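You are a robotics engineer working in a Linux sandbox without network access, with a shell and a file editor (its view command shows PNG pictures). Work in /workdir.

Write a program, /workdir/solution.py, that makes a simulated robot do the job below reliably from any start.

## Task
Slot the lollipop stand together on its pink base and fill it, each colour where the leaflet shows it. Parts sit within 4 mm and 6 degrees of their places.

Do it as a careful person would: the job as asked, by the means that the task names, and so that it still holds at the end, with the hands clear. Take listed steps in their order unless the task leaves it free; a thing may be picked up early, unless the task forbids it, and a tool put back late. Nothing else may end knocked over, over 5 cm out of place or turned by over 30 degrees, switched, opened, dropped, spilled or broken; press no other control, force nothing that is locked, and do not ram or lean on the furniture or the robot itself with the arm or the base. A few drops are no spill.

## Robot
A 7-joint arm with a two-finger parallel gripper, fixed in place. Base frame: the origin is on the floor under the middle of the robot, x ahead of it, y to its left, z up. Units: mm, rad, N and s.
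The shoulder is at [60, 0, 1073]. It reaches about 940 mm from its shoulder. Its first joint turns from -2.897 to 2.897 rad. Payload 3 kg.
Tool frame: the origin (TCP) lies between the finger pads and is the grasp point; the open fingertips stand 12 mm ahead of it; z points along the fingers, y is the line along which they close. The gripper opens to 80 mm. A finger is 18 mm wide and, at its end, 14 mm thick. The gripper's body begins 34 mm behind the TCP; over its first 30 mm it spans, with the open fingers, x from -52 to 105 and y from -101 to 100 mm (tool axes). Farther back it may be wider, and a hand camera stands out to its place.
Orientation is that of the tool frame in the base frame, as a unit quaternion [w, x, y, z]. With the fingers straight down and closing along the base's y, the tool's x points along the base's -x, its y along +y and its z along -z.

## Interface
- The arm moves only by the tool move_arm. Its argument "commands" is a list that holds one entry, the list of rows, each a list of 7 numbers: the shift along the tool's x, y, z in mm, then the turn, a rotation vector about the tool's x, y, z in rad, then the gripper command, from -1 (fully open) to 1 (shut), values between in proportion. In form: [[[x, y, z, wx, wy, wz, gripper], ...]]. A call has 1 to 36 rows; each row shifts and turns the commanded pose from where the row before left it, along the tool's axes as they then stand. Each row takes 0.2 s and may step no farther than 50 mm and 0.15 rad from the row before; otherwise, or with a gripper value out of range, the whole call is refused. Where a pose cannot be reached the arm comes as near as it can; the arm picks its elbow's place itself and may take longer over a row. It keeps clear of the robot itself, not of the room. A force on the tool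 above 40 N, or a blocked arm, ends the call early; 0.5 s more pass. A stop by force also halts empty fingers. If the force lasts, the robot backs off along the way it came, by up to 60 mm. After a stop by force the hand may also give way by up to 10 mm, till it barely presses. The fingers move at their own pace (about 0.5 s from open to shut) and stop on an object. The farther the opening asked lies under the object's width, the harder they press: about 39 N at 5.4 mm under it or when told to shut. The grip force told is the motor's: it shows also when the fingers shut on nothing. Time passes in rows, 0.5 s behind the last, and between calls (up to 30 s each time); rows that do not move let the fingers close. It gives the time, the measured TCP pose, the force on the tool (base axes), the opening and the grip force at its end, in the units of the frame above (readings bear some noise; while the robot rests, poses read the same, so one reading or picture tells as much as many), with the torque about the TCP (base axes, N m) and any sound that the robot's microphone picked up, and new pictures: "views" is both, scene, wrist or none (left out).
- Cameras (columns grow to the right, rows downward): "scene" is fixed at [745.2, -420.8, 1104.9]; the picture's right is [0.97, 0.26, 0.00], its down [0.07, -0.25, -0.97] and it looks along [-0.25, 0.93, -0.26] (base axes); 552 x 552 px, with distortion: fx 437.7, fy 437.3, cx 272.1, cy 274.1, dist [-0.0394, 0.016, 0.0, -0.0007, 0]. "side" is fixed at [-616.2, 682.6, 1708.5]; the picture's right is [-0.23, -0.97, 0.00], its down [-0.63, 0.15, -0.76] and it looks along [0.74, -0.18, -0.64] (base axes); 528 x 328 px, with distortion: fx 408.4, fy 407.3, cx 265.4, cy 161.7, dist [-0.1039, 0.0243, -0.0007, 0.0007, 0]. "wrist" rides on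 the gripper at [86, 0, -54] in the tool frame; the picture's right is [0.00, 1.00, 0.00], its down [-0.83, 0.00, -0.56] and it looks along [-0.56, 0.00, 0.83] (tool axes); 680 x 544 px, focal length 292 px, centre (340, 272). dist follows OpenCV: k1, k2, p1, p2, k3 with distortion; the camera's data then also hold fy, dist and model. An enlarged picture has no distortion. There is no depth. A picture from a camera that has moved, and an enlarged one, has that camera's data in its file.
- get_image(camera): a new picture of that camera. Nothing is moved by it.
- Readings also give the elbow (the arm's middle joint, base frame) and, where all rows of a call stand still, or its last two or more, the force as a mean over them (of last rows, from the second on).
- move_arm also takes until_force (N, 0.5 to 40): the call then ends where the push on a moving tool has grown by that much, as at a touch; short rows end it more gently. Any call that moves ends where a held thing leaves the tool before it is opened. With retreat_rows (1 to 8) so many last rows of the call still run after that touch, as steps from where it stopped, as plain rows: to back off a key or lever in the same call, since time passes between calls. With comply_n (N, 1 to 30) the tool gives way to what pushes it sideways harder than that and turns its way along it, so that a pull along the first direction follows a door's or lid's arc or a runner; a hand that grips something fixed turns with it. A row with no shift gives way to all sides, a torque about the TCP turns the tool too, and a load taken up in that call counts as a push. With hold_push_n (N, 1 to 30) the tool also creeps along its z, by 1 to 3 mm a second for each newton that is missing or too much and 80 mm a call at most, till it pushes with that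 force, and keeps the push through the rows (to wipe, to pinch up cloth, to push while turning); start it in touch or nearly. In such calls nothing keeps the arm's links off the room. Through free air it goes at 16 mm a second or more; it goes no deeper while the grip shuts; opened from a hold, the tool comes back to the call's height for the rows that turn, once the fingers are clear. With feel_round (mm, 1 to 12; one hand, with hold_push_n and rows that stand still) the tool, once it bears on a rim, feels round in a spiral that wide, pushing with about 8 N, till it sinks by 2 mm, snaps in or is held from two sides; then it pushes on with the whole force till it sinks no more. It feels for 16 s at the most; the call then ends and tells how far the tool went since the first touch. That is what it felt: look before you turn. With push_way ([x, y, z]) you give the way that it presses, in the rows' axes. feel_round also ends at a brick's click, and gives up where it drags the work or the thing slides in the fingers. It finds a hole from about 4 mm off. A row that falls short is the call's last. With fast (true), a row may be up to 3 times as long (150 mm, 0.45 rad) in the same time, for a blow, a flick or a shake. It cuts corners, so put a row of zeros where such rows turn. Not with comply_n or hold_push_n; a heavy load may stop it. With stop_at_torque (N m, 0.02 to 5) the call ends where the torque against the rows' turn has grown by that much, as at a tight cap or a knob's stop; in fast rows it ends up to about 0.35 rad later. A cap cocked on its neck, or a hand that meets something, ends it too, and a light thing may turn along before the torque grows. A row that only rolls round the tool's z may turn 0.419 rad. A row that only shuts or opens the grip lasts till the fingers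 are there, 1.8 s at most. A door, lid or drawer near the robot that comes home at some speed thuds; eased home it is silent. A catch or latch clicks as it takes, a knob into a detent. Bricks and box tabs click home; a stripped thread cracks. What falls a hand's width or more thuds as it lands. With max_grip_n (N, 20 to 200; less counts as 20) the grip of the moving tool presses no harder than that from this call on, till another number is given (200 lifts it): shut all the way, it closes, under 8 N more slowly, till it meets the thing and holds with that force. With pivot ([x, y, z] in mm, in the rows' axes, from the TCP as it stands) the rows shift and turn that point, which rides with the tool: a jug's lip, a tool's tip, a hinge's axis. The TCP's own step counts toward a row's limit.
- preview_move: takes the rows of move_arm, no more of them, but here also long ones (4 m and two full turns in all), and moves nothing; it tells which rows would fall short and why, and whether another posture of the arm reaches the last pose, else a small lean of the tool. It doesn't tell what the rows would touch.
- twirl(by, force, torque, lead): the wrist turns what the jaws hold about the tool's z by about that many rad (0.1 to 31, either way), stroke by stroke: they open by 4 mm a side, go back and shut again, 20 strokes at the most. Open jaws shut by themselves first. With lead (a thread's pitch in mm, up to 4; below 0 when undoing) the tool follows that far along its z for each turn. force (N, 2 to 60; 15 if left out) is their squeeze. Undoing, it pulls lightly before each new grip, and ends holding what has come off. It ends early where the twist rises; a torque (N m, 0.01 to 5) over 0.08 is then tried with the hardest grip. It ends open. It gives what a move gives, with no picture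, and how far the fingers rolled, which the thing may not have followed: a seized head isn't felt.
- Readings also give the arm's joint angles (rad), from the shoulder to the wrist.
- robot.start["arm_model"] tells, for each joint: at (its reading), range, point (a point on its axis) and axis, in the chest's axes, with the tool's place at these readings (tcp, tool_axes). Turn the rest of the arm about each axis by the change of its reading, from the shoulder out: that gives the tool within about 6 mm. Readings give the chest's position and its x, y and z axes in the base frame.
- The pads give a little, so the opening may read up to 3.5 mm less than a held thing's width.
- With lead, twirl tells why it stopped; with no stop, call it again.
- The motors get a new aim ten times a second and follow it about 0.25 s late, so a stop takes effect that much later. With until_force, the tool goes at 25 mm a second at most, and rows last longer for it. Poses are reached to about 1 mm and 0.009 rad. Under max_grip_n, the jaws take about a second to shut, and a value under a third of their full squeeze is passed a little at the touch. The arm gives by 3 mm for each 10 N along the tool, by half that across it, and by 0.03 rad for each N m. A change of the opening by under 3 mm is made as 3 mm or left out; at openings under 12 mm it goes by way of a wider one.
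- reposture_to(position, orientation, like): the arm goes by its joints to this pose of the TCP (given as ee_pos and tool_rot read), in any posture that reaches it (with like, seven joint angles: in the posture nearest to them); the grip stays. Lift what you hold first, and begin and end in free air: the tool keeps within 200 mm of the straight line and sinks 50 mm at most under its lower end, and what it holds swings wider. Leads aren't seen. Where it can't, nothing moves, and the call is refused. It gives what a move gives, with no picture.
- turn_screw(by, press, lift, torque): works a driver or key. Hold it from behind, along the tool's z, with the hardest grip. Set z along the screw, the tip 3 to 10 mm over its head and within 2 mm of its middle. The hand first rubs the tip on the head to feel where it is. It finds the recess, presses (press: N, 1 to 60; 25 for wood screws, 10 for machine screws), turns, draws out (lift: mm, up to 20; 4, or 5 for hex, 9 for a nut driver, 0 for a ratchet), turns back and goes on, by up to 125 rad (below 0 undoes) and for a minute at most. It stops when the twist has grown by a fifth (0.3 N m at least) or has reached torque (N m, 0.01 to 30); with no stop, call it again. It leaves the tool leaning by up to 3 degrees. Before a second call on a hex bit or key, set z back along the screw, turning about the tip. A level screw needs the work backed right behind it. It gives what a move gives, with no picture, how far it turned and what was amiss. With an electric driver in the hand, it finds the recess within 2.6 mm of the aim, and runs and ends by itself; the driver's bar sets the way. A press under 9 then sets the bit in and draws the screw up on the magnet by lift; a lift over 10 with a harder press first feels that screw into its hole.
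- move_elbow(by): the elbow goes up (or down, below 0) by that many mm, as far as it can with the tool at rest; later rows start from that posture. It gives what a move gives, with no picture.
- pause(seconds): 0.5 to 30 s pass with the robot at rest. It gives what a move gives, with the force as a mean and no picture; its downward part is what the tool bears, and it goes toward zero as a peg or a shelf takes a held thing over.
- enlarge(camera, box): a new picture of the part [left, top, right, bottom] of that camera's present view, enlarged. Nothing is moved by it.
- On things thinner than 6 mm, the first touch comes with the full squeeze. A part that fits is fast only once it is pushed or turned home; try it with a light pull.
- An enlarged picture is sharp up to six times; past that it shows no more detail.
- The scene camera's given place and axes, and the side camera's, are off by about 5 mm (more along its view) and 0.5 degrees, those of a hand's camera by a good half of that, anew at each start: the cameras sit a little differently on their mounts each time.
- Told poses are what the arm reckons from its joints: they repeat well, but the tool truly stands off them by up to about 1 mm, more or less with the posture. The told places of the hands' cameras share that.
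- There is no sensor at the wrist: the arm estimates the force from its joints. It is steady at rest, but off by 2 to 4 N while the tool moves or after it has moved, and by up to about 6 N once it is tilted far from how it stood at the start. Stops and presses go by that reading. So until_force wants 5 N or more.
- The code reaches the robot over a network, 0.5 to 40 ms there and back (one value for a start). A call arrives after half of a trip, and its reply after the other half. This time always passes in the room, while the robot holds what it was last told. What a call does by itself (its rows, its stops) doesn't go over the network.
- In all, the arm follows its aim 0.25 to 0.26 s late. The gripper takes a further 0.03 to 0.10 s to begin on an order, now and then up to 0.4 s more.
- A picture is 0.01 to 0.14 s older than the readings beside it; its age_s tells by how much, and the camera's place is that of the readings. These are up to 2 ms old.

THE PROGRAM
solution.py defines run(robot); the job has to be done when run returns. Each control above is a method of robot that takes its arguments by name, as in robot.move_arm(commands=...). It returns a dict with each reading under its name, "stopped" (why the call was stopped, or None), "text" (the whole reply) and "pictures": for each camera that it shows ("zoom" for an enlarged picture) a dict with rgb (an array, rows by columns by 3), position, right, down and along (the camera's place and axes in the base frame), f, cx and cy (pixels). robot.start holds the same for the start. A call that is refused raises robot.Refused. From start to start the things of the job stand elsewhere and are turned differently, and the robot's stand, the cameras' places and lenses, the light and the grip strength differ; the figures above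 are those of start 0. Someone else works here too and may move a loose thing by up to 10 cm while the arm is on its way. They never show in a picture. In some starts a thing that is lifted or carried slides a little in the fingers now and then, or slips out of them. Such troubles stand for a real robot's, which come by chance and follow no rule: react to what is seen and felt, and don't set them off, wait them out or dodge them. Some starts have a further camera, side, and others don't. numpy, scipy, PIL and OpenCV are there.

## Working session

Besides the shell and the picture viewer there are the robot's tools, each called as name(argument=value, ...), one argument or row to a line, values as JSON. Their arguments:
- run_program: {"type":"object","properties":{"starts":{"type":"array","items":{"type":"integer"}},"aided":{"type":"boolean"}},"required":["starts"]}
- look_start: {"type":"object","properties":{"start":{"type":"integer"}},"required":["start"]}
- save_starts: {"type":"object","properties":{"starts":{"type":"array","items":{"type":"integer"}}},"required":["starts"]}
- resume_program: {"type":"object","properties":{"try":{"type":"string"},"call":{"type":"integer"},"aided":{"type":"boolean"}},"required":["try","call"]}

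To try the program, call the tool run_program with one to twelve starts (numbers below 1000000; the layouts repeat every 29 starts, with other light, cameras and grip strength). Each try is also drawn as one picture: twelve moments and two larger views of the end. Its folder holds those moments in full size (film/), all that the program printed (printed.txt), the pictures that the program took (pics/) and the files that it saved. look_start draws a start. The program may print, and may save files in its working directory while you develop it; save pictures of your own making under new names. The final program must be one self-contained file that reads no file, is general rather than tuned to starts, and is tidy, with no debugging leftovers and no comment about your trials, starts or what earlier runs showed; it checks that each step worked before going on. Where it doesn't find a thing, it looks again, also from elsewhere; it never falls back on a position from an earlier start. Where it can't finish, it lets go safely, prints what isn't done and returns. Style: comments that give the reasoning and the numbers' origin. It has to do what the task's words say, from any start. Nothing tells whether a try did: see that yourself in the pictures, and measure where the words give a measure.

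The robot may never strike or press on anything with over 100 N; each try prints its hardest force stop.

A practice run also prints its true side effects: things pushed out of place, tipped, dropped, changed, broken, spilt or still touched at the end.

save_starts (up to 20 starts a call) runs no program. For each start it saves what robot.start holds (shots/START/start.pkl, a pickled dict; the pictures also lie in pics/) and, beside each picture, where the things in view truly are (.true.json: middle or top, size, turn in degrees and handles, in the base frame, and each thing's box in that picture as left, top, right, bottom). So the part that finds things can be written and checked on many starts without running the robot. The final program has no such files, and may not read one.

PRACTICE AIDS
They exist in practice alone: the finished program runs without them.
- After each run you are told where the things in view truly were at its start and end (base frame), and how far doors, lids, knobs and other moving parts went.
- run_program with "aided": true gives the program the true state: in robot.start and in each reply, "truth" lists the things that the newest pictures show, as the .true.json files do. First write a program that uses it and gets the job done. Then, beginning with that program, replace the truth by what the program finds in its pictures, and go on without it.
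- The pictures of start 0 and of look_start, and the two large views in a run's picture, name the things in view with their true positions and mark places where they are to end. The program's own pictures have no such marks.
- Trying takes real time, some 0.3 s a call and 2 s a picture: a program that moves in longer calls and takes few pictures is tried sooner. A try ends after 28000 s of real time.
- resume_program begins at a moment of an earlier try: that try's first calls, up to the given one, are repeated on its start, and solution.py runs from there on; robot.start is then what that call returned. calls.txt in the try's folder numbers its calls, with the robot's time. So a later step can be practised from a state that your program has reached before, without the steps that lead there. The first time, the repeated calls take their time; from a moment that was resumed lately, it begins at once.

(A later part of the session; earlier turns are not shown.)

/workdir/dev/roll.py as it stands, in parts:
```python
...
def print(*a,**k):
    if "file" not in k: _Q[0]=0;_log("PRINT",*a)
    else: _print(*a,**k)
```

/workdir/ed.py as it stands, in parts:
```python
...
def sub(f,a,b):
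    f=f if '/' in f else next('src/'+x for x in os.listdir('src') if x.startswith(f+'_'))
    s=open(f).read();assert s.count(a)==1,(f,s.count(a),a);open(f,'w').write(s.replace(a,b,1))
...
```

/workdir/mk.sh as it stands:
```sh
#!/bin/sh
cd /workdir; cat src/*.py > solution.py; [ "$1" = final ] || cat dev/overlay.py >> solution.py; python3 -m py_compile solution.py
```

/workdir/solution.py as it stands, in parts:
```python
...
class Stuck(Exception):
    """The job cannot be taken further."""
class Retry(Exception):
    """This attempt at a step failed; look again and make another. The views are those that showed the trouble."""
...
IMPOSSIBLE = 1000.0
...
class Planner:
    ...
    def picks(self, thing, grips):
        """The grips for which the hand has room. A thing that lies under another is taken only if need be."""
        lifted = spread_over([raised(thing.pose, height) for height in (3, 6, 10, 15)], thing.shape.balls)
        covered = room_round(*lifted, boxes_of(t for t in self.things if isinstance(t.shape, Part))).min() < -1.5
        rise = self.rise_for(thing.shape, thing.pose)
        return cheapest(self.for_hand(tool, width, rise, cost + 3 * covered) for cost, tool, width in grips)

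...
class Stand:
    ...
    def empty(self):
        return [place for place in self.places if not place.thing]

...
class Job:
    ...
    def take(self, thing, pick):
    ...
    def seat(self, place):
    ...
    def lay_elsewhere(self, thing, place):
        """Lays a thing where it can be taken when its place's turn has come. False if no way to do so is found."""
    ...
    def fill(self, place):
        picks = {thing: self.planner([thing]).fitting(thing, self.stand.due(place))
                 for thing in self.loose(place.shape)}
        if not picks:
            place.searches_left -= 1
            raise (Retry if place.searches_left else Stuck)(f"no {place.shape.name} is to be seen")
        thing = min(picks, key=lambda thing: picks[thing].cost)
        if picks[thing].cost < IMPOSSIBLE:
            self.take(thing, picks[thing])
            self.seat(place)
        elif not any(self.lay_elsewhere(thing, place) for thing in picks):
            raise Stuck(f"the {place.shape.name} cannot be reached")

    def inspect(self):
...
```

```bash
cd /workdir && cat src/h_stand.py src/f_arm.py
```

```text
# ---------------------------------------------------------------------------------------------------------------------
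# The stand. Its frame is the base's: seen from the front, x runs to the right and y to the back.
# ---------------------------------------------------------------------------------------------------------------------

SLOT_FLOOR = BASE_HEIGHT - SLOT_DEPTH
FULCRUM = shift((HOLE_DEPTH / 2 - STICK_END) * Z)  # the point of its stick about which a lollipop tips in its hole


class Place:
    """Where a part belongs, the places that bear it, and the thing that sits there."""

    def __init__(self, name, shape, pose, bearers):
        self.name, self.shape, self.pose, self.bearers, self.thing = name, shape, pose, bearers, None
        self.searches_left, self.nudges_left = 3, 4  # for finding its thing, and for setting it straight


class Stand:
    def __init__(self, base, rows):
        """places are in the order of the leaflet's steps."""
        self.base, self.rest = base, base.pose
        sides = [Place(name + " side", SIDE, shift(x, 0, SLOT_FLOOR) @ turn(np.pi / 2 * Z), [])
                 for name, x in (("left", -SLOT_X), ("right", SLOT_X))]
        rails = [Place(name + " rail", RAIL, shift(0, y, SLOT_FLOOR + height - RAIL_NOTCH), sides)
                 for name, (y, height) in zip(("back", "front"), SEATS)]
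        card = Place("header card", CARD, shift(0, FORK_X, SLOT_FLOOR + FORK_FLOOR - CARD_NOTCH), sides)
        holes = [Place(f"{colour} lollipop in the {rail.name}", LOLLIPOPS[colour],
                       rail.pose @ shift(x, 0, RAIL_HEIGHT - HOLE_DEPTH + STICK_END), [rail])
                 for rail, row in zip(rails, rows)  # the far end of a row first, so that the hand need not reach over
                 for x, colour in sorted(zip(HOLE_XS, row), key=lambda hole: -norm(carry(base.pose, hole[0] * X)))]
        self.places = [*sides, *rails[::-1], card, *holes]  # the low rail first: it spaces the sides for the high one

    @property
    def things(self):
        return [self.base] + [place.thing for place in self.places if place.thing]

    def due(self, place):
        """The pose that a part has in a stand without play."""
        return self.base.pose @ place.pose

    def opening(self, place):
        """The pose in which a part meets its bearers as they stand: a side can lean by 4 degrees in its slot."""
        due = self.due(place)
        foot = carry(due, place.shape.feet.mean(0) + RAIL_NOTCH * Z)
        offsets = [carry(bearer.thing.pose @ inv(self.due(bearer)), foot) - foot for bearer in place.bearers]
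        return shift(np.mean(offsets, 0) * [1, 1, 0]) @ due if offsets else due

    def empty(self):
        return [place for place in self.places if not place.thing]

    def coming(self, place):
        """Stand-ins for the parts that will have been added by the time this place is filled."""
        return [Thing(other.shape, self.due(other)) for other in self.empty()[:self.empty().index(place)]]

    def lean(self, place):
        """How far a lollipop's ball stands to the right of its hole and behind it."""
        return (place.thing.pose - self.opening(place))[:3, 3] @ self.base.pose[:3, :2]

    def leans(self, place):
        """A side no longer rights itself from 2.4 degrees on. A lollipop leans by 5 degrees against the middle of a
        wall of its hole, but can roll on into a corner, and passes 6 degrees once its ball has gone 4 mm that way."""
        if isinstance(place.shape, Lollipop):
            return np.abs(self.lean(place)).min() > 2.5
        return place.shape is SIDE and abs(place.thing.pose[:3, 2] @ self.base.pose[:3, 0]) > 1.2 * DEG

    def to_straighten(self):
        """Sides at once, but lollipops, which keep rolling, only when all else is done."""
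        return [place for place in self.places if place.thing and place.nudges_left and self.leans(place)
                and (place.shape is SIDE or not self.empty())]

    def shift_to(self, pose):
        change = pose @ inv(self.base.pose)
        for thing in self.things:
            thing.pose = change @ thing.pose

    def fit(self, views, scene):
        """Brings the poses of base, sides and rails up to date. False if the stand is not seen where it was."""
        self.shift_to(self.rest)
        places = [place for place in self.places if place.thing and place.shape in (SIDE, RAIL)]
        frame = [self.base] + [place.thing for place in places]
        whole = np.array([1.5, 1.5, 1, 0.003, 0.003, 0.008])

        def arrange(values):
            base = self.rest @ shift((values[:6] * whole)[:3]) @ turn((values[:6] * whole)[3:])
            return [base] + [base @ place.pose @ (shift(0.4 * a, 0.3 * b, 0) @ turn(0.03 * c * X) if place.shape is SIDE
                                                  else shift(1.5 * a, 0.5 * b, 0.4 * c))
                             for place, (a, b, c) in zip(places, values[6:].reshape(-1, 3))]

        fit = Fit([thing.shape for thing in frame], views, arrange, 3 + 3 * len(frame), boxes_of(scene.things, frame))
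        if fit.share > 0.5:
            self.shift_to(fit.pose)
            for thing, pose in zip(frame, fit.poses):
                thing.pose = pose
        return fit.share > 0.5

    def find(self, views, scene):
        """Looks for the stand all about the place where it stood."""
        first = self.rest
        tops = scene.plan(views, BASE_HEIGHT).matches(["pink"], rectangle(236, 156), rectangle(276, 196))
        for guess in [first] + [nearest_alike(BASE, raised(top, -BASE_HEIGHT), first) for top in tops[:1]]:
            self.shift_to(guess)
            self.rest = fit_things(self.things, views, (6, 6, 0.3), (0.001, 0.001, 0.05),
                                   boxes_of(scene.things, self.things)).pose
            if self.fit(views, scene):
                return
        self.rest = first
        self.shift_to(first)

    def sits(self, place, views, scene):
        """Whether a part that was let go has its feet home and leans only by its play. None if it is not seen well."""
        thing, screens = place.thing, boxes_of(scene.things, [place.thing])
        fit = fit_things([thing], views, 2, 0.04, screens)
        if fit.support < 0.7 and isinstance(place.shape, Lollipop):  # it may have tipped against another wall
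            tipped = [self.opening(place) @ FULCRUM @ turn(6 * DEG * level(angle * DEG)) @ inv(FULCRUM)
                      for angle in range(0, 360, 45)]
            fit = max(fit, *(fit_things([Thing(place.shape, pose)], views, 2, 0.04, screens) for pose in tipped),
                      key=lambda other: other.seen * other.closeness * (1.3 if other is fit else 1))
        if scene.gone(thing, fit.pose, views) or (fit.samples > 60 and fit.share < 0.35):
            return False
        if not fit.good:
            return None
        goal, thing.pose = nearest_alike(place.shape, self.opening(place), fit.pose), fit.pose
        off = np.abs(carry(fit.pose, place.shape.feet) - carry(goal, place.shape.feet))
        return bool(np.all(off < np.maximum([4, 4, 0], place.shape.home)) and apart(fit.pose, goal)[1] < 12 * DEG)


# ---------------------------------------------------------------------------------------------------------------------
# Driving the robot
# ---------------------------------------------------------------------------------------------------------------------

class Arm:
    """The robot's controls in terms of poses. Rows add up on the commanded pose, so that is tracked here as aim."""

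    def __init__(self, robot):
        self.robot, self.kinematics, self.camera = robot, Kinematics(robot.start), Camera()
        self.aim = np.eye(4)
        self.read(robot.start)
        self.width = self.opening

    def read(self, reading):
        w, x, y, z = reading["tool_rot"]
        self.tool = shift(reading["ee_pos"]) @ turn(Rotation.from_quat([x, y, z, w]).as_rotvec())
        self.posture, self.opening = np.array(reading["joint angles"]), reading["opening"]
        self.stopped = reading["stopped"]
        distance, angle = apart(self.aim, self.tool)
        self.short = bool(self.stopped) or distance > 4 or angle > 0.03
        if self.short:
            self.aim = self.tool

    def pass_through(self, poses, **options):
        """One row for each pose, and a last one in which the arm comes to rest."""
        grip = float(np.clip(1 - self.width / 40, -1, 1))
        for batch in np.array_split(poses, 1 + (len(poses) - 1) // 35):
            steps = [inv(a) @ b for a, b in zip([self.aim, *batch], [*batch, batch[-1]])]
            rows = [[*step[:3, 3].tolist(), *turn_of(step).tolist(), grip] for step in steps]
            reading = self.robot.move_arm(commands=[rows], **options)
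            self.aim = batch[-1]
            self.read(reading)
            if self.short:
                break

    def move(self, goal, step=15, **options):
        """A straight move, in rows of step mm."""
        distance, angle = apart(self.aim, goal)
        count = max(1, int(np.ceil(max(distance / step, angle / 0.08))))
        change = inv(self.aim) @ goal
        self.pass_through([self.aim @ shift(share * change[:3, 3]) @ turn(share * turn_of(change))
                           for share in np.linspace(0, 1, count + 1)[1:]], **options)

    def swing_through(self, postures):
        """Takes the tool along the curve that it makes when all joints turn evenly, at 3/4 of a row's limits."""
        if np.any(np.greater(apart(self.aim, self.tool), (1.5, 0.014))):  # over the arm's own error: left by a stop
            self.aim = self.tool
        rows = []
        for first, last in zip([self.posture, *postures], postures):
            rough = self.kinematics.forward(np.linspace(first, last, 11))[0]
            pace = np.max([apart(a, b) for a, b in zip(rough, rough[1:])] / np.array([37, 0.11]))
            rows.extend(np.linspace(first, last, 2 + int(10 * pace))[1:])
        self.pass_through(self.kinematics.forward(rows)[0])

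    def reposture(self, posture):
        """Rows leave the elbow to the arm, so it may have to be set. Where that is refused, it stays as it is."""
        goal = self.kinematics.forward(posture)[0][0]
        x, y, z, w = Rotation.from_matrix(goal[:3, :3]).as_quat().tolist()
        with contextlib.suppress(self.robot.Refused):
            reading = self.robot.reposture_to(position=goal[:3, 3].tolist(), orientation=[w, x, y, z],
                                              like=posture.tolist())
            self.aim = goal
            self.read(reading)

    def set_fingers(self, width):
        self.width = min(width, 80)
        self.move(self.aim)

    def picture(self, camera="wrist"):
        return self.robot.get_image(camera=camera)["pictures"][camera]

    def view_of(self, picture):
        return View(picture, self.camera, moved(self.tool, [PALM, *finger_boxes(self.opening)]))

    def look(self):
        return self.view_of(self.picture())

    def look_closely(self, view, points):
        """Views of the points from where the given view was taken, in tiles that are enlarged about threefold."""
        pixels, size = view.project(points), np.array(view.rgb.shape[1::-1])
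        left, top = np.clip(pixels.min(0) - [90, 35], 0, size - 60)
        right, bottom = np.clip(pixels.max(0) + [90, 35], 60, size)
        rows = np.linspace(top, bottom, 2 + int((bottom - top) / 230))
        replies = (self.robot.enlarge(camera="wrist", box=[int(left), int(upper), int(right), int(lower)])
                   for upper, lower in zip(rows, rows[1:]))
        return [self.view_of(reply["pictures"]["zoom"]) for reply in replies]

    def balance_white(self):
        """Sets the camera's gains so that the white shanks of the open fingers come out grey."""
        view = self.look()
        shanks = np.array([[[10, s * (self.opening / 2 + out + back / 3), -back] for back in range(16, 30, 2)]
                           for s in (1, -1) for out in (8, 10, 12)])
        white = np.median(view.sample(view.project(carry(self.tool, shanks))), (0, 1))
        gains = self.camera.gains / white
        self.camera.gains = np.float32(gains / gains.min())
```

```bash
cd /workdir && python3 -c "
import cv2,numpy as np
D='runs/048_start2021/pics/'
ims=[cv2.imread(D+f'{n}_wrist.png') for n in (510,516,522,531)]
cv2.imwrite('v/m.png',np.vstack([np.hstack(ims[:2]),np.hstack(ims[2:])]))"
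```

```text
(no output)
```

View /workdir/v/m.png

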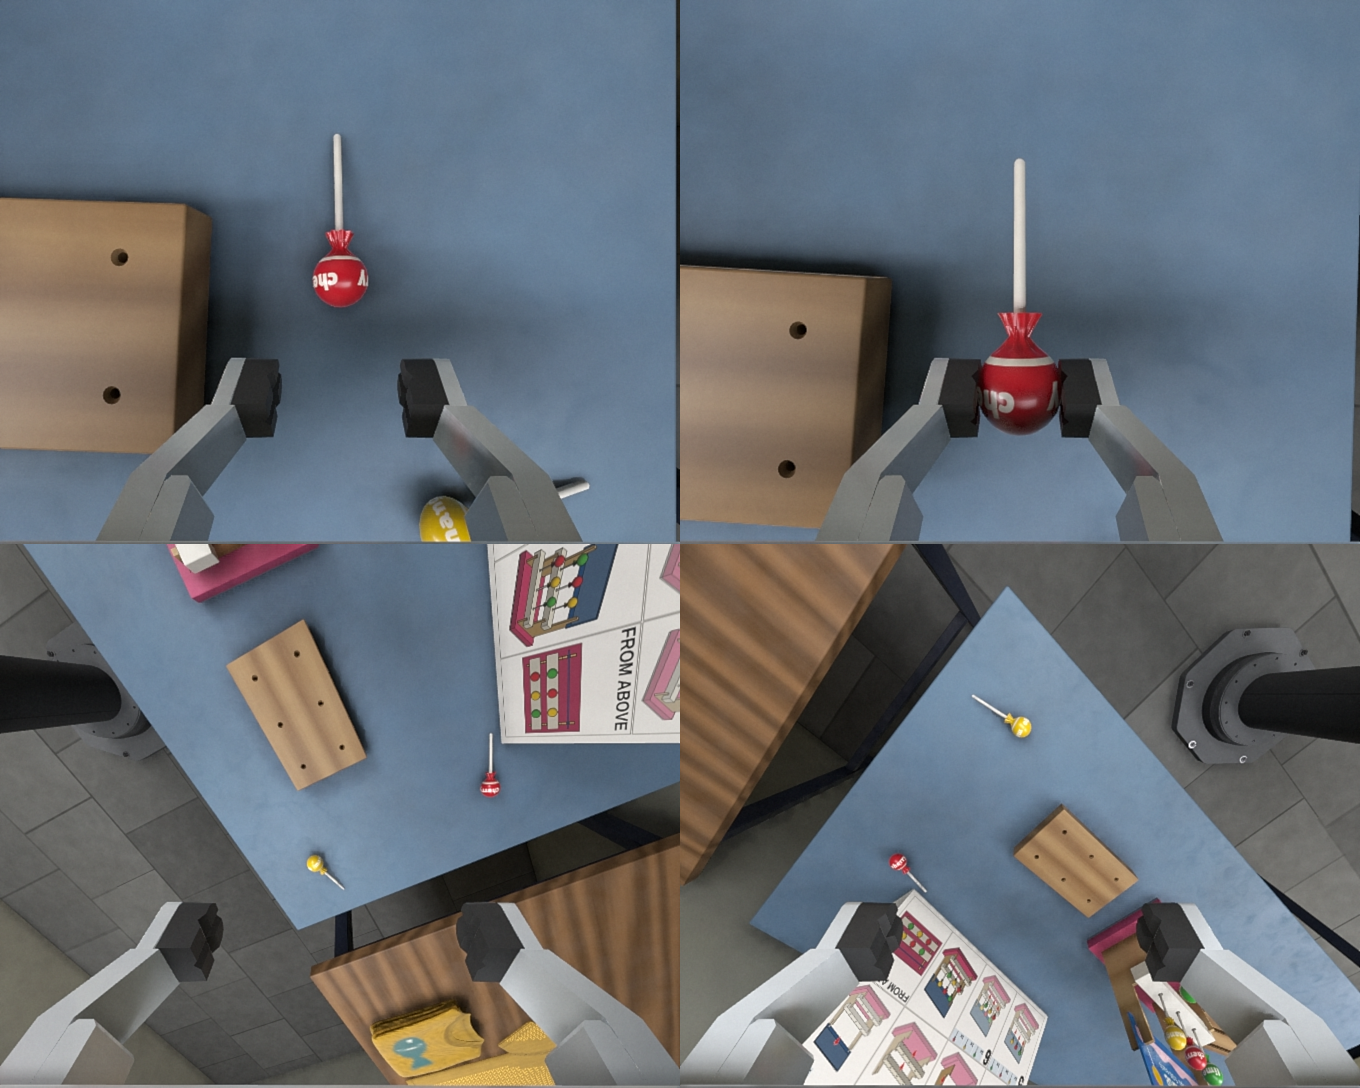

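```bash
cd /workdir && cat ed.py && grep -n "class Stuck" -B12 -A10 src/*.py | head -60 && python3 - <<'E'
from ed import *
sub('h', '''        self.searches_left, self.nudges_left = 3, 4  # for finding its thing, and for setting it straight
''', '''        self.searches_left, self.nudges_left = 2, 4  # for finding its thing, and for setting it straight
        self.put_off_at = None  # how many places were empty when this one was last put off
''')
sub('h', '''    def coming(self, place):
''', '''    def put_off(self, place, why):
        """Lets the other holes go first, as long as that gets any filled. The parts of the stand keep their order."""
        if not isinstance(place.shape, Lollipop) or len(self.empty()) in (1, place.put_off_at):
            raise Stuck(why)
        print("Putting off a hole:", why)
        place.put_off_at = len(self.empty())
        self.places.remove(place)
        self.places.append(place)

    def coming(self, place):
''')
sub('i', '''        if not picks:
            place.searches_left -= 1
            raise (Retry if place.searches_left else Stuck)(f"no {place.shape.name} is to be seen")
        thing = min(picks, key=lambda thing: picks[thing].cost)
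        if picks[thing].cost < IMPOSSIBLE:
            self.take(thing, picks[thing])
            self.seat(place)
        elif not any(self.lay_elsewhere(thing, place) for thing in picks):
            raise Stuck(f"the {place.shape.name} cannot be reached")
''', '''        if not picks and place.searches_left:
            place.searches_left -= 1
            raise Retry(f"no {place.shape.name} is to be seen")
        thing = min(picks, key=lambda thing: picks[thing].cost, default=None)
        if picks and picks[thing].cost < IMPOSSIBLE:
            self.take(thing, picks[thing])
            self.seat(place)
        elif not any(self.lay_elsewhere(thing, place) for thing in picks):
            self.stand.put_off(place, f"the {place.shape.name} cannot be {'reached' if picks else 'found'}")
''')
E
./mk.sh final && python3 dev/lint.py; diff solution.py dev/final_v2.py; grep -n "places\[" src/*.py
```

```text
import os;os.chdir('/workdir')
def sub(f,a,b):
    f=f if '/' in f else next('src/'+x for x in os.listdir('src') if x.startswith(f+'_'))
    s=open(f).read();assert s.count(a)==1,(f,s.count(a),a);open(f,'w').write(s.replace(a,b,1))
def between(f,a,b,new):
    f=f if '/' in f else next('src/'+x for x in os.listdir('src') if x.startswith(f+'_'))
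    s=open(f).read();i=s.index(a);k=s.index(b,i) if b else len(s);open(f,'w').write(s[:i]+new+s[k:])
src/a_geometry.py-11-import itertools
src/a_geometry.py-12-import typing
src/a_geometry.py-13-
src/a_geometry.py-14-import cv2
src/a_geometry.py-15-import numpy as np
src/a_geometry.py-16-from numpy.linalg import inv, norm
src/a_geometry.py-17-from scipy.spatial.transform import Rotation
src/a_geometry.py-18-
src/a_geometry.py-19-X, Y, Z = np.eye(3)
src/a_geometry.py-20-DEG = np.pi / 180
src/a_geometry.py-21-
src/a_geometry.py-22-
src/a_geometry.py:23:class Stuck(Exception):
src/a_geometry.py-24-    """The job cannot be taken further."""
src/a_geometry.py-25-
src/a_geometry.py-26-
src/a_geometry.py-27-class Retry(Exception):
src/a_geometry.py-28-    """This attempt at a step failed; look again and make another. The views are those that showed the trouble."""
src/a_geometry.py-29-
src/a_geometry.py-30-    def __init__(self, message, *views):
src/a_geometry.py-31-        super().__init__(message)
src/a_geometry.py-32-        self.views = list(views)
src/a_geometry.py-33-
unused {'rim'}
unknown attr set()
long [] lines 2075
1417,1418c1417
<         self.searches_left, self.nudges_left = 2, 4  # for finding its thing, and for setting it straight
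<         self.put_off_at = None  # how many places were empty when this one was last put off
---
>         self.searches_left, self.nudges_left = 3, 4  # for finding its thing, and for setting it straight
1454,1462d1452
<     def put_off(self, place, why):
<         """Lets the other holes go first, as long as that gets any filled. The parts of the stand keep their order."""
<         if not isinstance(place.shape, Lollipop) or len(self.empty()) in (1, place.put_off_at):
<             raise Stuck(why)
<         print("Putting off a hole:", why)
<         place.put_off_at = len(self.empty())
<         self.places.remove(place)
<         self.places.append(place)
< 
1989c1979
<         if not picks and place.searches_left:
---
>         if not picks:
1991,1993c1981,1983
<             raise Retry(f"no {place.shape.name} is to be seen")
<         thing = min(picks, key=lambda thing: picks[thing].cost, default=None)
<         if picks and picks[thing].cost < IMPOSSIBLE:
---
>             raise (Retry if place.searches_left else Stuck)(f"no {place.shape.name} is to be seen")
>         thing = min(picks, key=lambda thing: picks[thing].cost)
>         if picks[thing].cost < IMPOSSIBLE:
1997c1987
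<             self.stand.put_off(place, f"the {place.shape.name} cannot be {'reached' if picks else 'found'}")
---
>             raise Stuck(f"the {place.shape.name} cannot be reached")
src/c_shapes.py:71:        return places[shown], directions[shown], ((a + b) * (sees_a ^ sees_b)[:, None])[shown]
src/c_shapes.py:126:        return places[~behind_ball], directions[~behind_ball], normals[~behind_ball]
src/d_vision.py:80:        self.places, self.pixels, self.along = places[keep], pixels[keep], unit(along[keep])
src/d_vision.py:93:            own = np.maximum(own * (self.places[:, 2:] > -STICK_START - 1), likeness(1.5 * profile, "white"))
```

run_program(
  starts=[2021,2025,2026,2027,2028,2029,3001,3002,3003,3004,3005,3006],
)

```text
start 2021: the program ran to its end; ended at 794 s after 545 calls; force stops 0; side effects: none; picture: runs/049_start2021/film.png
truly, at the start (base frame, mm): stand base middle [548.0, 440.0, 752.0], turned -51.0 degrees; stepped side middle [312.0, 680.0, 833.0], turned -29.0 degrees; stepped side middle [403.0, 680.0, 833.0], turned 151.0 degrees; drilled rail middle [197.0, 620.0, 751.0], turned -52.0 degrees; drilled rail middle [397.0, 377.0, 751.0], turned 139.0 degrees; header card middle [326.0, 622.0, 792.0], turned -29.0 degrees; red lollipop middle [865.0, 148.0, 748.0], turned -44.0 degrees; yellow lollipop middle [781.0, 436.0, 749.0], turned -128.0 degrees; green lollipop middle [830.0, 270.0, 748.0], turned 143.0 degrees; green lollipop middle [522.0, 225.0, 748.0], turned -167.0 degrees; red lollipop middle [691.0, 74.0, 748.0], turned -43.0 degrees; yellow lollipop middle [608.0, 158.0, 748.0], turned -87.0 degrees; panel holder middle [347.0, 661.0, 753.0], turned -29.0 degrees
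truly, at the end (base frame, mm): stand base middle [548.0, 440.0, 752.0], turned -51.0 degrees; stepped side middle [491.0, 512.0, 837.0], turned 39.0 degrees; stepped side middle [607.0, 369.0, 837.0], turned 39.0 degrees; drilled rail middle [554.0, 445.0, 841.0], turned 129.0 degrees; drilled rail middle [517.0, 414.0, 796.0], turned 129.0 degrees; header card middle [586.0, 471.0, 934.0], turned -51.0 degrees; red lollipop middle [485.0, 459.0, 836.0], turned 88.0 degrees; yellow lollipop middle [519.0, 416.0, 836.0], turned 117.0 degrees; green lollipop middle [521.0, 491.0, 881.0], turned 143.0 degrees; green lollipop middle [555.0, 372.0, 836.0], turned 82.0 degrees; red lollipop middle [556.0, 447.0, 881.0], turned 121.0 degrees; yellow lollipop middle [591.0, 404.0, 881.0], turned 116.0 degrees; drilled block middle [714.0, 219.0, 754.0], turned -45.0 degrees

start 2025: the program ran to its end; ended at 825 s after 556 calls; force stops 0; side effects: none; picture: runs/049_start2025/film.png
truly, at the start (base frame, mm): stand base middle [485.0, 342.0, 752.0], turned -47.0 degrees; stepped side middle [235.0, 619.0, 833.0], turned -46.0 degrees; stepped side middle [322.0, 591.0, 833.0], turned 134.0 degrees; drilled rail middle [159.0, 472.0, 751.0], turned -79.0 degrees; drilled rail middle [393.0, 254.0, 751.0], turned -51.0 degrees; header card middle [231.0, 560.0, 792.0], turned -46.0 degrees; red lollipop middle [505.0, 85.0, 748.0], turned -67.0 degrees; yellow lollipop middle [518.0, 121.0, 748.0], turned 125.0 degrees; green lollipop middle [726.0, 1.0, 748.0], turned -168.0 degrees; green lollipop middle [690.0, 311.0, 748.0], turned 58.0 degrees; red lollipop middle [570.0, 56.0, 748.0], turned 75.0 degrees; yellow lollipop middle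 [401.0, 121.0, 745.0], turned 92.0 degrees; drilled block middle [643.0, 149.0, 754.0], turned -45.0 degrees
truly, at the end (base frame, mm): stand base middle [485.0, 342.0, 752.0], turned -47.0 degrees; stepped side middle [423.0, 411.0, 837.0], turned 42.0 degrees; stepped side middle [548.0, 275.0, 837.0], turned 42.0 degrees; drilled rail middle [491.0, 347.0, 841.0], turned 133.0 degrees; drilled rail middle [455.0, 315.0, 796.0], turned 133.0 degrees; header card middle [522.0, 375.0, 934.0], turned 133.0 degrees; red lollipop middle [494.0, 349.0, 881.0], turned 112.0 degrees; yellow lollipop middle [457.0, 316.0, 836.0], turned 82.0 degrees; green lollipop middle [495.0, 276.0, 836.0], turned -179.0 degrees; green lollipop middle [455.0, 391.0, 881.0], turned 87.0 degrees; red lollipop middle [419.0, 357.0, 836.0], turned 59.0 degrees; yellow lollipop middle [531.0, 308.0, 881.0], turned 152.0 degrees; drilled block middle [643.0, 149.0, 754.0], turned -45.0 degrees; leaflet middle [824.0, 450.0, 873.0], turned -32.0 degrees

start 2026: the program ran to its end; ended at 825 s after 554 calls; force stops 0; side effects: none; picture: runs/049_start2026/film.png
truly, at the start (base frame, mm): stand base middle [454.0, 433.0, 752.0], turned -46.0 degrees; stepped side middle [296.0, 722.0, 833.0], turned -47.0 degrees; stepped side middle [383.0, 694.0, 833.0], turned 133.0 degrees; drilled rail middle [197.0, 622.0, 751.0], turned -29.0 degrees; drilled rail middle [463.0, 188.0, 751.0], turned -52.0 degrees; header card middle [291.0, 662.0, 792.0], turned -47.0 degrees; red lollipop middle [655.0, 52.0, 748.0], turned 73.0 degrees; yellow lollipop middle [519.0, 259.0, 748.0], turned 163.0 degrees; green lollipop middle [195.0, 433.0, 748.0], turned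 72.0 degrees; green lollipop middle [592.0, 506.0, 748.0], turned -129.0 degrees; red lollipop middle [670.0, 423.0, 748.0], turned 73.0 degrees; yellow lollipop middle [802.0, 266.0, 748.0], turned -61.0 degrees
truly, at the end (base frame, mm): stand base middle [454.0, 433.0, 752.0], turned -46.0 degrees; stepped side middle [390.0, 500.0, 837.0], turned 44.0 degrees; stepped side middle [518.0, 367.0, 837.0], turned 44.0 degrees; drilled rail middle [459.0, 438.0, 841.0], turned 134.0 degrees; drilled rail middle [424.0, 404.0, 796.0], turned -46.0 degrees; header card middle [488.0, 467.0, 934.0], turned 134.0 degrees; red lollipop middle [462.0, 440.0, 881.0], turned 119.0 degrees; yellow lollipop middle [500.0, 400.0, 881.0], turned 151.0 degrees; green lollipop middle [423.0, 480.0, 881.0], turned 155.0 degrees; green lollipop middle [465.0, 367.0, 836.0], turned -174.0 degrees; red lollipop middle [388.0, 446.0, 836.0], turned 97.0 degrees; yellow lollipop middle [427.0, 406.0, 836.0], turned 89.0 degrees; drilled block middle [643.0, 219.0, 754.0], turned -45.0 degrees

start 2027: the program ran to its end; ended at 697 s after 509 calls; force stops 0; side effects: none; picture: runs/049_start2027/film.png
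truly, at the start (base frame, mm): stand base middle [443.0, 523.0, 752.0], turned -147.0 degrees; stepped side middle [241.0, 735.0, 833.0], turned -65.0 degrees; stepped side middle [314.0, 681.0, 833.0], turned 115.0 degrees; drilled rail middle [114.0, 568.0, 751.0], turned 119.0 degrees; drilled rail middle [321.0, 388.0, 751.0], turned -47.0 degrees; header card middle [218.0, 681.0, 792.0], turned -65.0 degrees; red lollipop middle [454.0, 174.0, 748.0], turned -10.0 degrees; yellow lollipop middle [325.0, 278.0, 749.0], turned -37.0 degrees; green lollipop middle [544.0, 55.0, 748.0], turned 165.0 degrees; green lollipop middle [567.0, 436.0, 748.0], turned -42.0 degrees; red lollipop middle [694.0, 317.0, 748.0], turned 13.0 degrees; yellow lollipop middle [733.0, 143.0, 748.0], turned -163.0 degrees; drilled block middle [573.0, 219.0, 754.0], turned -45.0 degrees
truly, at the end (base frame, mm): stand base middle [443.0, 523.0, 752.0], turned -147.0 degrees; stepped side middle [366.0, 474.0, 837.0], turned 123.0 degrees; stepped side middle [520.0, 574.0, 837.0], turned 123.0 degrees; drilled rail middle [466.0, 490.0, 796.0], turned 33.0 degrees; drilled rail middle [439.0, 530.0, 841.0], turned -147.0 degrees; header card middle [417.0, 564.0, 934.0], turned -147.0 degrees; red lollipop middle [437.0, 532.0, 881.0], turned 175.0 degrees; yellow lollipop middle [487.0, 558.0, 881.0], turned -71.0 degrees; green lollipop middle [511.0, 523.0, 836.0], turned -150.0 degrees; green lollipop middle [392.0, 502.0, 881.0], turned 175.0 degrees; red lollipop middle [418.0, 462.0, 836.0], turned -160.0 degrees; yellow lollipop middle [464.0, 492.0, 836.0], turned -159.0 degrees; leaflet middle [821.0, 428.0, 873.0], turned -40.0 degrees; drilled block middle [573.0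, 219.0, 754.0], turned -45.0 degrees

start 2028: the program ran to its end; ended at 823 s after 580 calls; force stops 0; side effects: none; picture: runs/049_start2028/film.png
truly, at the start (base frame, mm): stand base middle [528.0, 554.0, 752.0], turned -128.0 degrees; stepped side middle [294.0, 715.0, 833.0], turned -43.0 degrees; stepped side middle [383.0, 692.0, 833.0], turned 137.0 degrees; drilled rail middle [226.0, 511.0, 751.0], turned 147.0 degrees; drilled rail middle [461.0, 289.0, 751.0], turned 132.0 degrees; header card middle [293.0, 656.0, 792.0], turned -43.0 degrees; red lollipop middle [584.0, 167.0, 749.0], turned 109.0 degrees; yellow lollipop middle [659.0, 393.0, 748.0], turned 149.0 degrees; green lollipop middle [627.0, 451.0, 748.0], turned -176.0 degrees; green lollipop middle [812.0, 147.0, 748.0], turned -140.0 degrees; red lollipop middle [561.0, 400.0, 748.0], turned 136.0 degrees; yellow lollipop middle [662.0, 158.0, 748.0], turned -170.0 degrees; panel holder middle [323.0, 688.0, 753.0], turned -43.0 degrees
truly, at the end (base frame, mm): stand base middle [528.0, 554.0, 752.0], turned -128.0 degrees; stepped side middle [584.0, 628.0, 837.0], turned 142.0 degrees; stepped side middle [472.0, 482.0, 837.0], turned 142.0 degrees; drilled rail middle [523.0, 559.0, 841.0], turned 52.0 degrees; drilled rail middle [561.0, 530.0, 796.0], turned -128.0 degrees; header card middle [490.0, 585.0, 934.0], turned -128.0 degrees; red lollipop middle [525.0, 489.0, 836.0], turned -50.0 degrees; yellow lollipop middle [559.0, 531.0, 836.0], turned -170.0 degrees; green lollipop middle [486.0, 518.0, 881.0], turned -169.0 degrees; green lollipop middle [593.0, 577.0, 836.0], turned -163.0 degrees; red lollipop middle [520.0, 561.0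, 881.0], turned -120.0 degrees; yellow lollipop middle [555.0, 606.0, 881.0], turned -21.0 degrees; drilled block middle [679.0, 255.0, 754.0], turned -45.0 degrees
Trying again: the red lollipop has slipped out
Trying again: the side has slid in the fingers
Trying again: the red lollipop is not where it was

start 2029: the program ran to its end; ended at 746 s after 517 calls; force stops 0; side effects: none; picture: runs/049_start2029/film.png
truly, at the start (base frame, mm): stand base middle [524.0, 568.0, 752.0], turned -137.0 degrees; stepped side middle [323.0, 743.0, 833.0], turned -22.0 degrees; stepped side middle [414.0, 754.0, 833.0], turned 158.0 degrees; drilled rail middle [223.0, 633.0, 751.0], turned 126.0 degrees; drilled rail middle [352.0, 371.0, 751.0], turned -45.0 degrees; header card middle [344.0, 687.0, 792.0], turned -22.0 degrees; red lollipop middle [666.0, 141.0, 748.0], turned 109.0 degrees; yellow lollipop middle [545.0, 399.0, 748.0], turned -62.0 degrees; green lollipop middle [537.0, 280.0, 748.0], turned 4.0 degrees; green lollipop middle [772.0, 235.0, 748.0], turned -39.0 degrees; red lollipop middle [498.0, 259.0, 748.0], turned -65.0 degrees; yellow lollipop middle [555.0, 236.0, 748.0], turned -61.0 degrees; drilled block middle [643.0, 290.0, 754.0], turned -45.0 degrees
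truly, at the end (base frame, mm): stand base middle [524.0, 568.0, 752.0], turned -137.0 degrees; stepped side middle [457.0, 505.0, 837.0], turned 134.0 degrees; stepped side middle [590.0, 632.0, 837.0], turned 134.0 degrees; drilled rail middle [519.0, 574.0, 841.0], turned 43.0 degrees; drilled rail middle [552.0, 539.0, 796.0], turned -136.0 degrees; header card middle [491.0, 604.0, 934.0], turned -137.0 degrees; red lollipop middle [518.0, 576.0, 881.0], turned -135.0 degrees; yellow lollipop middle [551.0, 542.0, 836.0], turned 179.0 degrees; green lollipop middle [591.0, 580.0, 836.0], turned -151.0 degrees; green lollipop middle [476.0, 537.0, 881.0], turned -169.0 degrees; red lollipop middle [511.0, 503.0, 836.0], turned -175.0 degrees; yellow lollipop middle [557.0, 614.0, 881.0], turned 132.0 degrees; leaflet middle [863.0, 406.0, 873.0], turned -36.0 degrees; drilled block middle [643.0, 290.0, 754.0], turned -45.0 degrees
Trying again: the rail has slipped out

start 3001: the program ran to its end; ended at 1018 s after 685 calls; force stops 0; side effects: none; picture: runs/049_start3001/film.png
truly, at the start (base frame, mm): stand base middle [482.0, 357.0, 752.0], turned -41.0 degrees; stepped side middle [266.0, 599.0, 833.0], turned -58.0 degrees; stepped side middle [346.0, 555.0, 833.0], turned 122.0 degrees; drilled rail middle [204.0, 459.0, 751.0], turned 142.0 degrees; drilled rail middle [364.0, 220.0, 751.0], turned -53.0 degrees; header card middle [250.0, 542.0, 792.0], turned -58.0 degrees; red lollipop middle [810.0, 112.0, 748.0], turned 101.0 degrees; yellow lollipop middle [681.0, 302.0, 748.0], turned -30.0 degrees; green lollipop middle [535.0, 53.0, 748.0], turned 176.0 degrees; green lollipop middle [610.0, 57.0, 748.0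], turned -140.0 degrees; red lollipop middle [757.0, 212.0, 748.0], turned 133.0 degrees; yellow lollipop middle [494.0, 147.0, 748.0], turned -42.0 degrees
truly, at the end (base frame, mm): stand base middle [482.0, 357.0, 752.0], turned -41.0 degrees; stepped side middle [413.0, 417.0, 837.0], turned 49.0 degrees; stepped side middle [552.0, 297.0, 837.0], turned 49.0 degrees; drilled rail middle [456.0, 326.0, 796.0], turned -41.0 degrees; drilled rail middle [487.0, 362.0, 841.0], turned 139.0 degrees; header card middle [514.0, 394.0, 934.0], turned 139.0 degrees; red lollipop middle [415.0, 364.0, 836.0], turned 79.0 degrees; yellow lollipop middle [457.0, 329.0, 836.0], turned 95.0 degrees; green lollipop middle [447.0, 401.0, 881.0], turned 125.0 degrees; green lollipop middle [501.0, 292.0, 836.0], turned -178.0 degrees; red lollipop middle [489.0, 365.0, 881.0], turned 155.0 degrees; yellow lollipop middle [531.0, 328.0, 881.0], turned 128.0 degrees; drilled block middle [643.0, 149.0, 754.0], turned -45.0 degrees
Trying again: there is no clear way

start 3002: the program ran to its end; ended at 908 s after 607 calls; force stops 0; side effects: none; picture: runs/049_start3002/film.png
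truly, at the start (base frame, mm): stand base middle [552.0, 402.0, 752.0], turned -47.0 degrees; stepped side middle [372.0, 684.0, 833.0], turned -38.0 degrees; stepped side middle [462.0, 669.0, 833.0], turned 142.0 degrees; drilled rail middle [249.0, 564.0, 751.0], turned -38.0 degrees; drilled rail middle [406.0, 328.0, 751.0], turned -43.0 degrees; header card middle [376.0, 625.0, 792.0], turned -38.0 degrees; red lollipop middle [624.0, 481.0, 748.0], turned 75.0 degrees; yellow lollipop middle [554.0, 195.0, 748.0], turned -143.0 degrees; green lollipop middle [902.0, 222.0, 748.0], turned 12.0 degrees; green lollipop middle [633.0, 135.0, 748.0], turned -56.0 degrees; red lollipop middle [791.0, 346.0, 748.0], turned 84.0 degrees; yellow lollipop middle [704.0, 78.0, 748.0], turned 88.0 degrees; panel holder middle [403.0, 659.0, 753.0], turned -38.0 degrees
truly, at the end (base frame, mm): stand base middle [552.0, 402.0, 752.0], turned -47.0 degrees; stepped side middle [489.0, 470.0, 837.0], turned 43.0 degrees; stepped side middle [615.0, 336.0, 837.0], turned 43.0 degrees; drilled rail middle [557.0, 407.0, 841.0], turned 133.0 degrees; drilled rail middle [522.0, 374.0, 796.0], turned 133.0 degrees; header card middle [587.0, 435.0, 934.0], turned 133.0 degrees; red lollipop middle [559.0, 410.0, 881.0], turned 143.0 degrees; yellow lollipop middle [597.0, 369.0, 881.0], turned 104.0 degrees; green lollipop middle [563.0, 335.0, 836.0], turned 177.0 degrees; green lollipop middle [521.0, 450.0, 881.0], turned 111.0 degrees; red lollipop middle [485.0, 417.0, 836.0], turned 100.0 degrees; yellow lollipop middle [524.0, 377.0, 836.0], turned 113.0 degrees; drilled block middle [714.0, 219.0, 754.0], turned -45.0 degrees

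start 3003: the program ran to its end; ended at 830 s after 563 calls; force stops 0; side effects: none; picture: runs/049_start3003/film.png
truly, at the start (base frame, mm): stand base middle [436.0, 566.0, 752.0], turned 44.0 degrees; stepped side middle [204.0, 715.0, 833.0], turned -11.0 degrees; stepped side middle [291.0, 742.0, 833.0], turned 169.0 degrees; drilled rail middle [86.0, 620.0, 751.0], turned -49.0 degrees; drilled rail middle [306.0, 355.0, 751.0], turned -44.0 degrees; header card middle [235.0, 664.0, 792.0], turned -11.0 degrees; red lollipop middle [540.0, 401.0, 748.0], turned -58.0 degrees; yellow lollipop middle [650.0, 184.0, 748.0], turned 145.0 degrees; green lollipop middle [445.0, 283.0, 748.0], turned -137.0 degrees; green lollipop middle [435.0, 220.0, 748.0], turned -122.0 degrees; red lollipop middle [551.0, 142.0, 748.0], turned 174.0 degrees; yellow lollipop middle [719.0, 190.0, 748.0], turned 90.0 degrees; drilled block middle [573.0, 290.0, 754.0], turned -45.0 degrees
truly, at the end (base frame, mm): stand base middle [436.0, 566.0, 752.0], turned 44.0 degrees; stepped side middle [369.0, 503.0, 837.0], turned 134.0 degrees; stepped side middle [502.0, 630.0, 837.0], turned 134.0 degrees; drilled rail middle [431.0, 571.0, 841.0], turned -136.0 degrees; drilled rail middle [465.0, 536.0, 796.0], turned -136.0 degrees; header card middle [402.0, 601.0, 934.0], turned -136.0 degrees; red lollipop middle [430.0, 574.0, 881.0], turned -169.0 degrees; yellow lollipop middle [470.0, 612.0, 881.0], turned -47.0 degrees; green lollipop middle [390.0, 536.0, 881.0], turned -159.0 degrees; green lollipop middle [502.0, 576.0, 836.0], turned -164.0 degrees; red lollipop middle [423.0, 500.0, 836.0], turned -171.0 degrees; yellow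 lollipop middle [467.0, 534.0, 836.0], turned -139.0 degrees; drilled block middle [573.0, 290.0, 754.0], turned -45.0 degrees; leaflet middle [820.0, 387.0, 873.0], turned -48.0 degrees
Trying again: the red lollipop had to be pushed into the open
Trying again: the red lollipop had to be pushed into the open

start 3004: the program ran to its end; ended at 828 s after 575 calls; force stops 0; side effects: none; picture: runs/049_start3004/film.png
truly, at the start (base frame, mm): stand base middle [485.0, 461.0, 752.0], turned -43.0 degrees; stepped side middle [297.0, 739.0, 833.0], turned -69.0 degrees; stepped side middle [366.0, 680.0, 833.0], turned 111.0 degrees; drilled rail middle [152.0, 553.0, 751.0], turned -58.0 degrees; drilled rail middle [439.0, 277.0, 751.0], turned 133.0 degrees; header card middle [270.0, 687.0, 792.0], turned -69.0 degrees; red lollipop middle [600.0, 76.0, 748.0], turned 48.0 degrees; yellow lollipop middle [734.0, 288.0, 748.0], turned 118.0 degrees; green lollipop middle [571.0, 176.0, 748.0], turned -130.0 degrees; green lollipop middle [831.0, 211.0, 748.0], turned 10.0 degrees; red lollipop middle [760.0, 157.0, 748.0], turned 13.0 degrees; yellow lollipop middle [663.0, 360.0, 748.0], turned 89.0 degrees; panel holder middle [311.0, 702.0, 753.0], turned -69.0 degrees
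truly, at the end (base frame, mm): stand base middle [485.0, 461.0, 752.0], turned -43.0 degrees; stepped side middle [418.0, 524.0, 837.0], turned 47.0 degrees; stepped side middle [553.0, 399.0, 837.0], turned 47.0 degrees; drilled rail middle [490.0, 466.0, 841.0], turned 137.0 degrees; drilled rail middle [457.0, 431.0, 796.0], turned -43.0 degrees; header card middle [518.0, 497.0, 934.0], turned -43.0 degrees; red lollipop middle [492.0, 468.0, 881.0], turned 97.0 degrees; yellow lollipop middle [459.0, 434.0, 836.0], turned 148.0 degrees; green lollipop middle [501.0, 395.0, 836.0], turned 169.0 degrees; green lollipop middle [450.0, 507.0, 881.0], turned 90.0 degrees; red lollipop middle [417.0, 471.0, 836.0], turned 90.0 degrees; yellow lollipop middle [532.0, 431.0, 881.0], turned 140.0 degrees; drilled block middle [643.0, 219.0, 754.0], turned -45.0 degrees; leaflet middle [846.0, 474.0, 873.0], turned -52.0 degrees
Trying again: the green lollipop had to be pushed into the open

start 3005: the program ran to its end; ended at 686 s after 492 calls; force stops 0; side effects: none; picture: runs/049_start3005/film.png
truly, at the start (base frame, mm): stand base middle [561.0, 358.0, 752.0], turned 90.0 degrees; stepped side middle [579.0, 664.0, 833.0], turned -89.0 degrees; stepped side middle [625.0, 586.0, 833.0], turned 91.0 degrees; drilled rail middle [424.0, 629.0, 751.0], turned 86.0 degrees; drilled rail middle [423.0, 389.0, 751.0], turned -87.0 degrees; header card middle [536.0, 623.0, 792.0], turned -89.0 degrees; red lollipop middle [724.0, -67.0, 748.0], turned 140.0 degrees; yellow lollipop middle [748.0, 201.0, 748.0], turned 30.0 degrees; green lollipop middle [430.0, 2.0, 748.0], turned 5.0 degrees; green lollipop middle [396.0, 224.0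, 748.0], turned -33.0 degrees; red lollipop middle [468.0, 97.0, 748.0], turned -177.0 degrees; yellow lollipop middle [492.0, 209.0, 748.0], turned -64.0 degrees; drilled block middle [560.0, 100.0, 754.0], turned -90.0 degrees
truly, at the end (base frame, mm): stand base middle [561.0, 358.0, 752.0], turned 90.0 degrees; stepped side middle [561.0, 451.0, 837.0], turned 0.0 degrees; stepped side middle [562.0, 267.0, 837.0], turned 0.0 degrees; drilled rail middle [568.0, 358.0, 841.0], turned 90.0 degrees; drilled rail middle [520.0, 359.0, 796.0], turned -90.0 degrees; header card middle [610.0, 359.0, 934.0], turned -90.0 degrees; red lollipop middle [571.0, 359.0, 881.0], turned 81.0 degrees; yellow lollipop middle [523.0, 359.0, 836.0], turned 77.0 degrees; green lollipop middle [571.0, 414.0, 881.0], turned 79.0 degrees; green lollipop middle [523.0, 303.0, 836.0], turned 145.0 degrees; red lollipop middle [523.0, 415.0, 836.0], turned 82.0 degrees; yellow lollipop middle [565.0, 303.0, 881.0], turned 114.0 degrees; drilled block middle [560.0, 100.0, 754.0], turned -90.0 degrees

start 3006: the program ran to its end; ended at 719 s after 505 calls; force stops 0; side effects: none; picture: runs/049_start3006/film.png
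truly, at the start (base frame, mm): stand base middle [434.0, 452.0, 752.0], turned -47.0 degrees; stepped side middle [257.0, 745.0, 833.0], turned -62.0 degrees; stepped side middle [333.0, 695.0, 833.0], turned 118.0 degrees; drilled rail middle [180.0, 573.0, 751.0], turned 114.0 degrees; drilled rail middle [388.0, 316.0, 751.0], turned 137.0 degrees; header card middle [236.0, 690.0, 792.0], turned -62.0 degrees; red lollipop middle [519.0, 131.0, 748.0], turned 33.0 degrees; yellow lollipop middle [750.0, 111.0, 748.0], turned -45.0 degrees; green lollipop middle [326.0, 291.0, 748.0], turned -144.0 degrees; green lollipop middle [717.0, 375.0, 748.0], turned -74.0 degrees; red lollipop middle [518.0, 338.0, 749.0], turned 153.0 degrees; yellow lollipop middle [545.0, 188.0, 748.0], turned -156.0 degrees; drilled block middle [608.0, 255.0, 754.0], turned -45.0 degrees
truly, at the end (base frame, mm): stand base middle [434.0, 452.0, 752.0], turned -47.0 degrees; stepped side middle [372.0, 520.0, 837.0], turned 43.0 degrees; stepped side middle [497.0, 385.0, 837.0], turned 43.0 degrees; drilled rail middle [439.0, 458.0, 841.0], turned 133.0 degrees; drilled rail middle [404.0, 425.0, 796.0], turned -47.0 degrees; header card middle [470.0, 485.0, 934.0], turned -47.0 degrees; red lollipop middle [441.0, 460.0, 881.0], turned 144.0 degrees; yellow lollipop middle [479.0, 420.0, 881.0], turned 151.0 degrees; green lollipop middle [403.0, 502.0, 881.0], turned 143.0 degrees; green lollipop middle [444.0, 386.0, 836.0], turned 166.0 degrees; red lollipop middle [369.0, 468.0, 836.0], turned -72.0 degrees; yellow lollipop middle [406.0, 426.0, 836.0], turned -179.0 degrees; drilled block middle [609.0, 254.0, 754.0], turned -45.0 degrees; leaflet middle [806.0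, 549.0, 873.0], turned -38.0 degrees
Trying again: the yellow lollipop has slipped out
```

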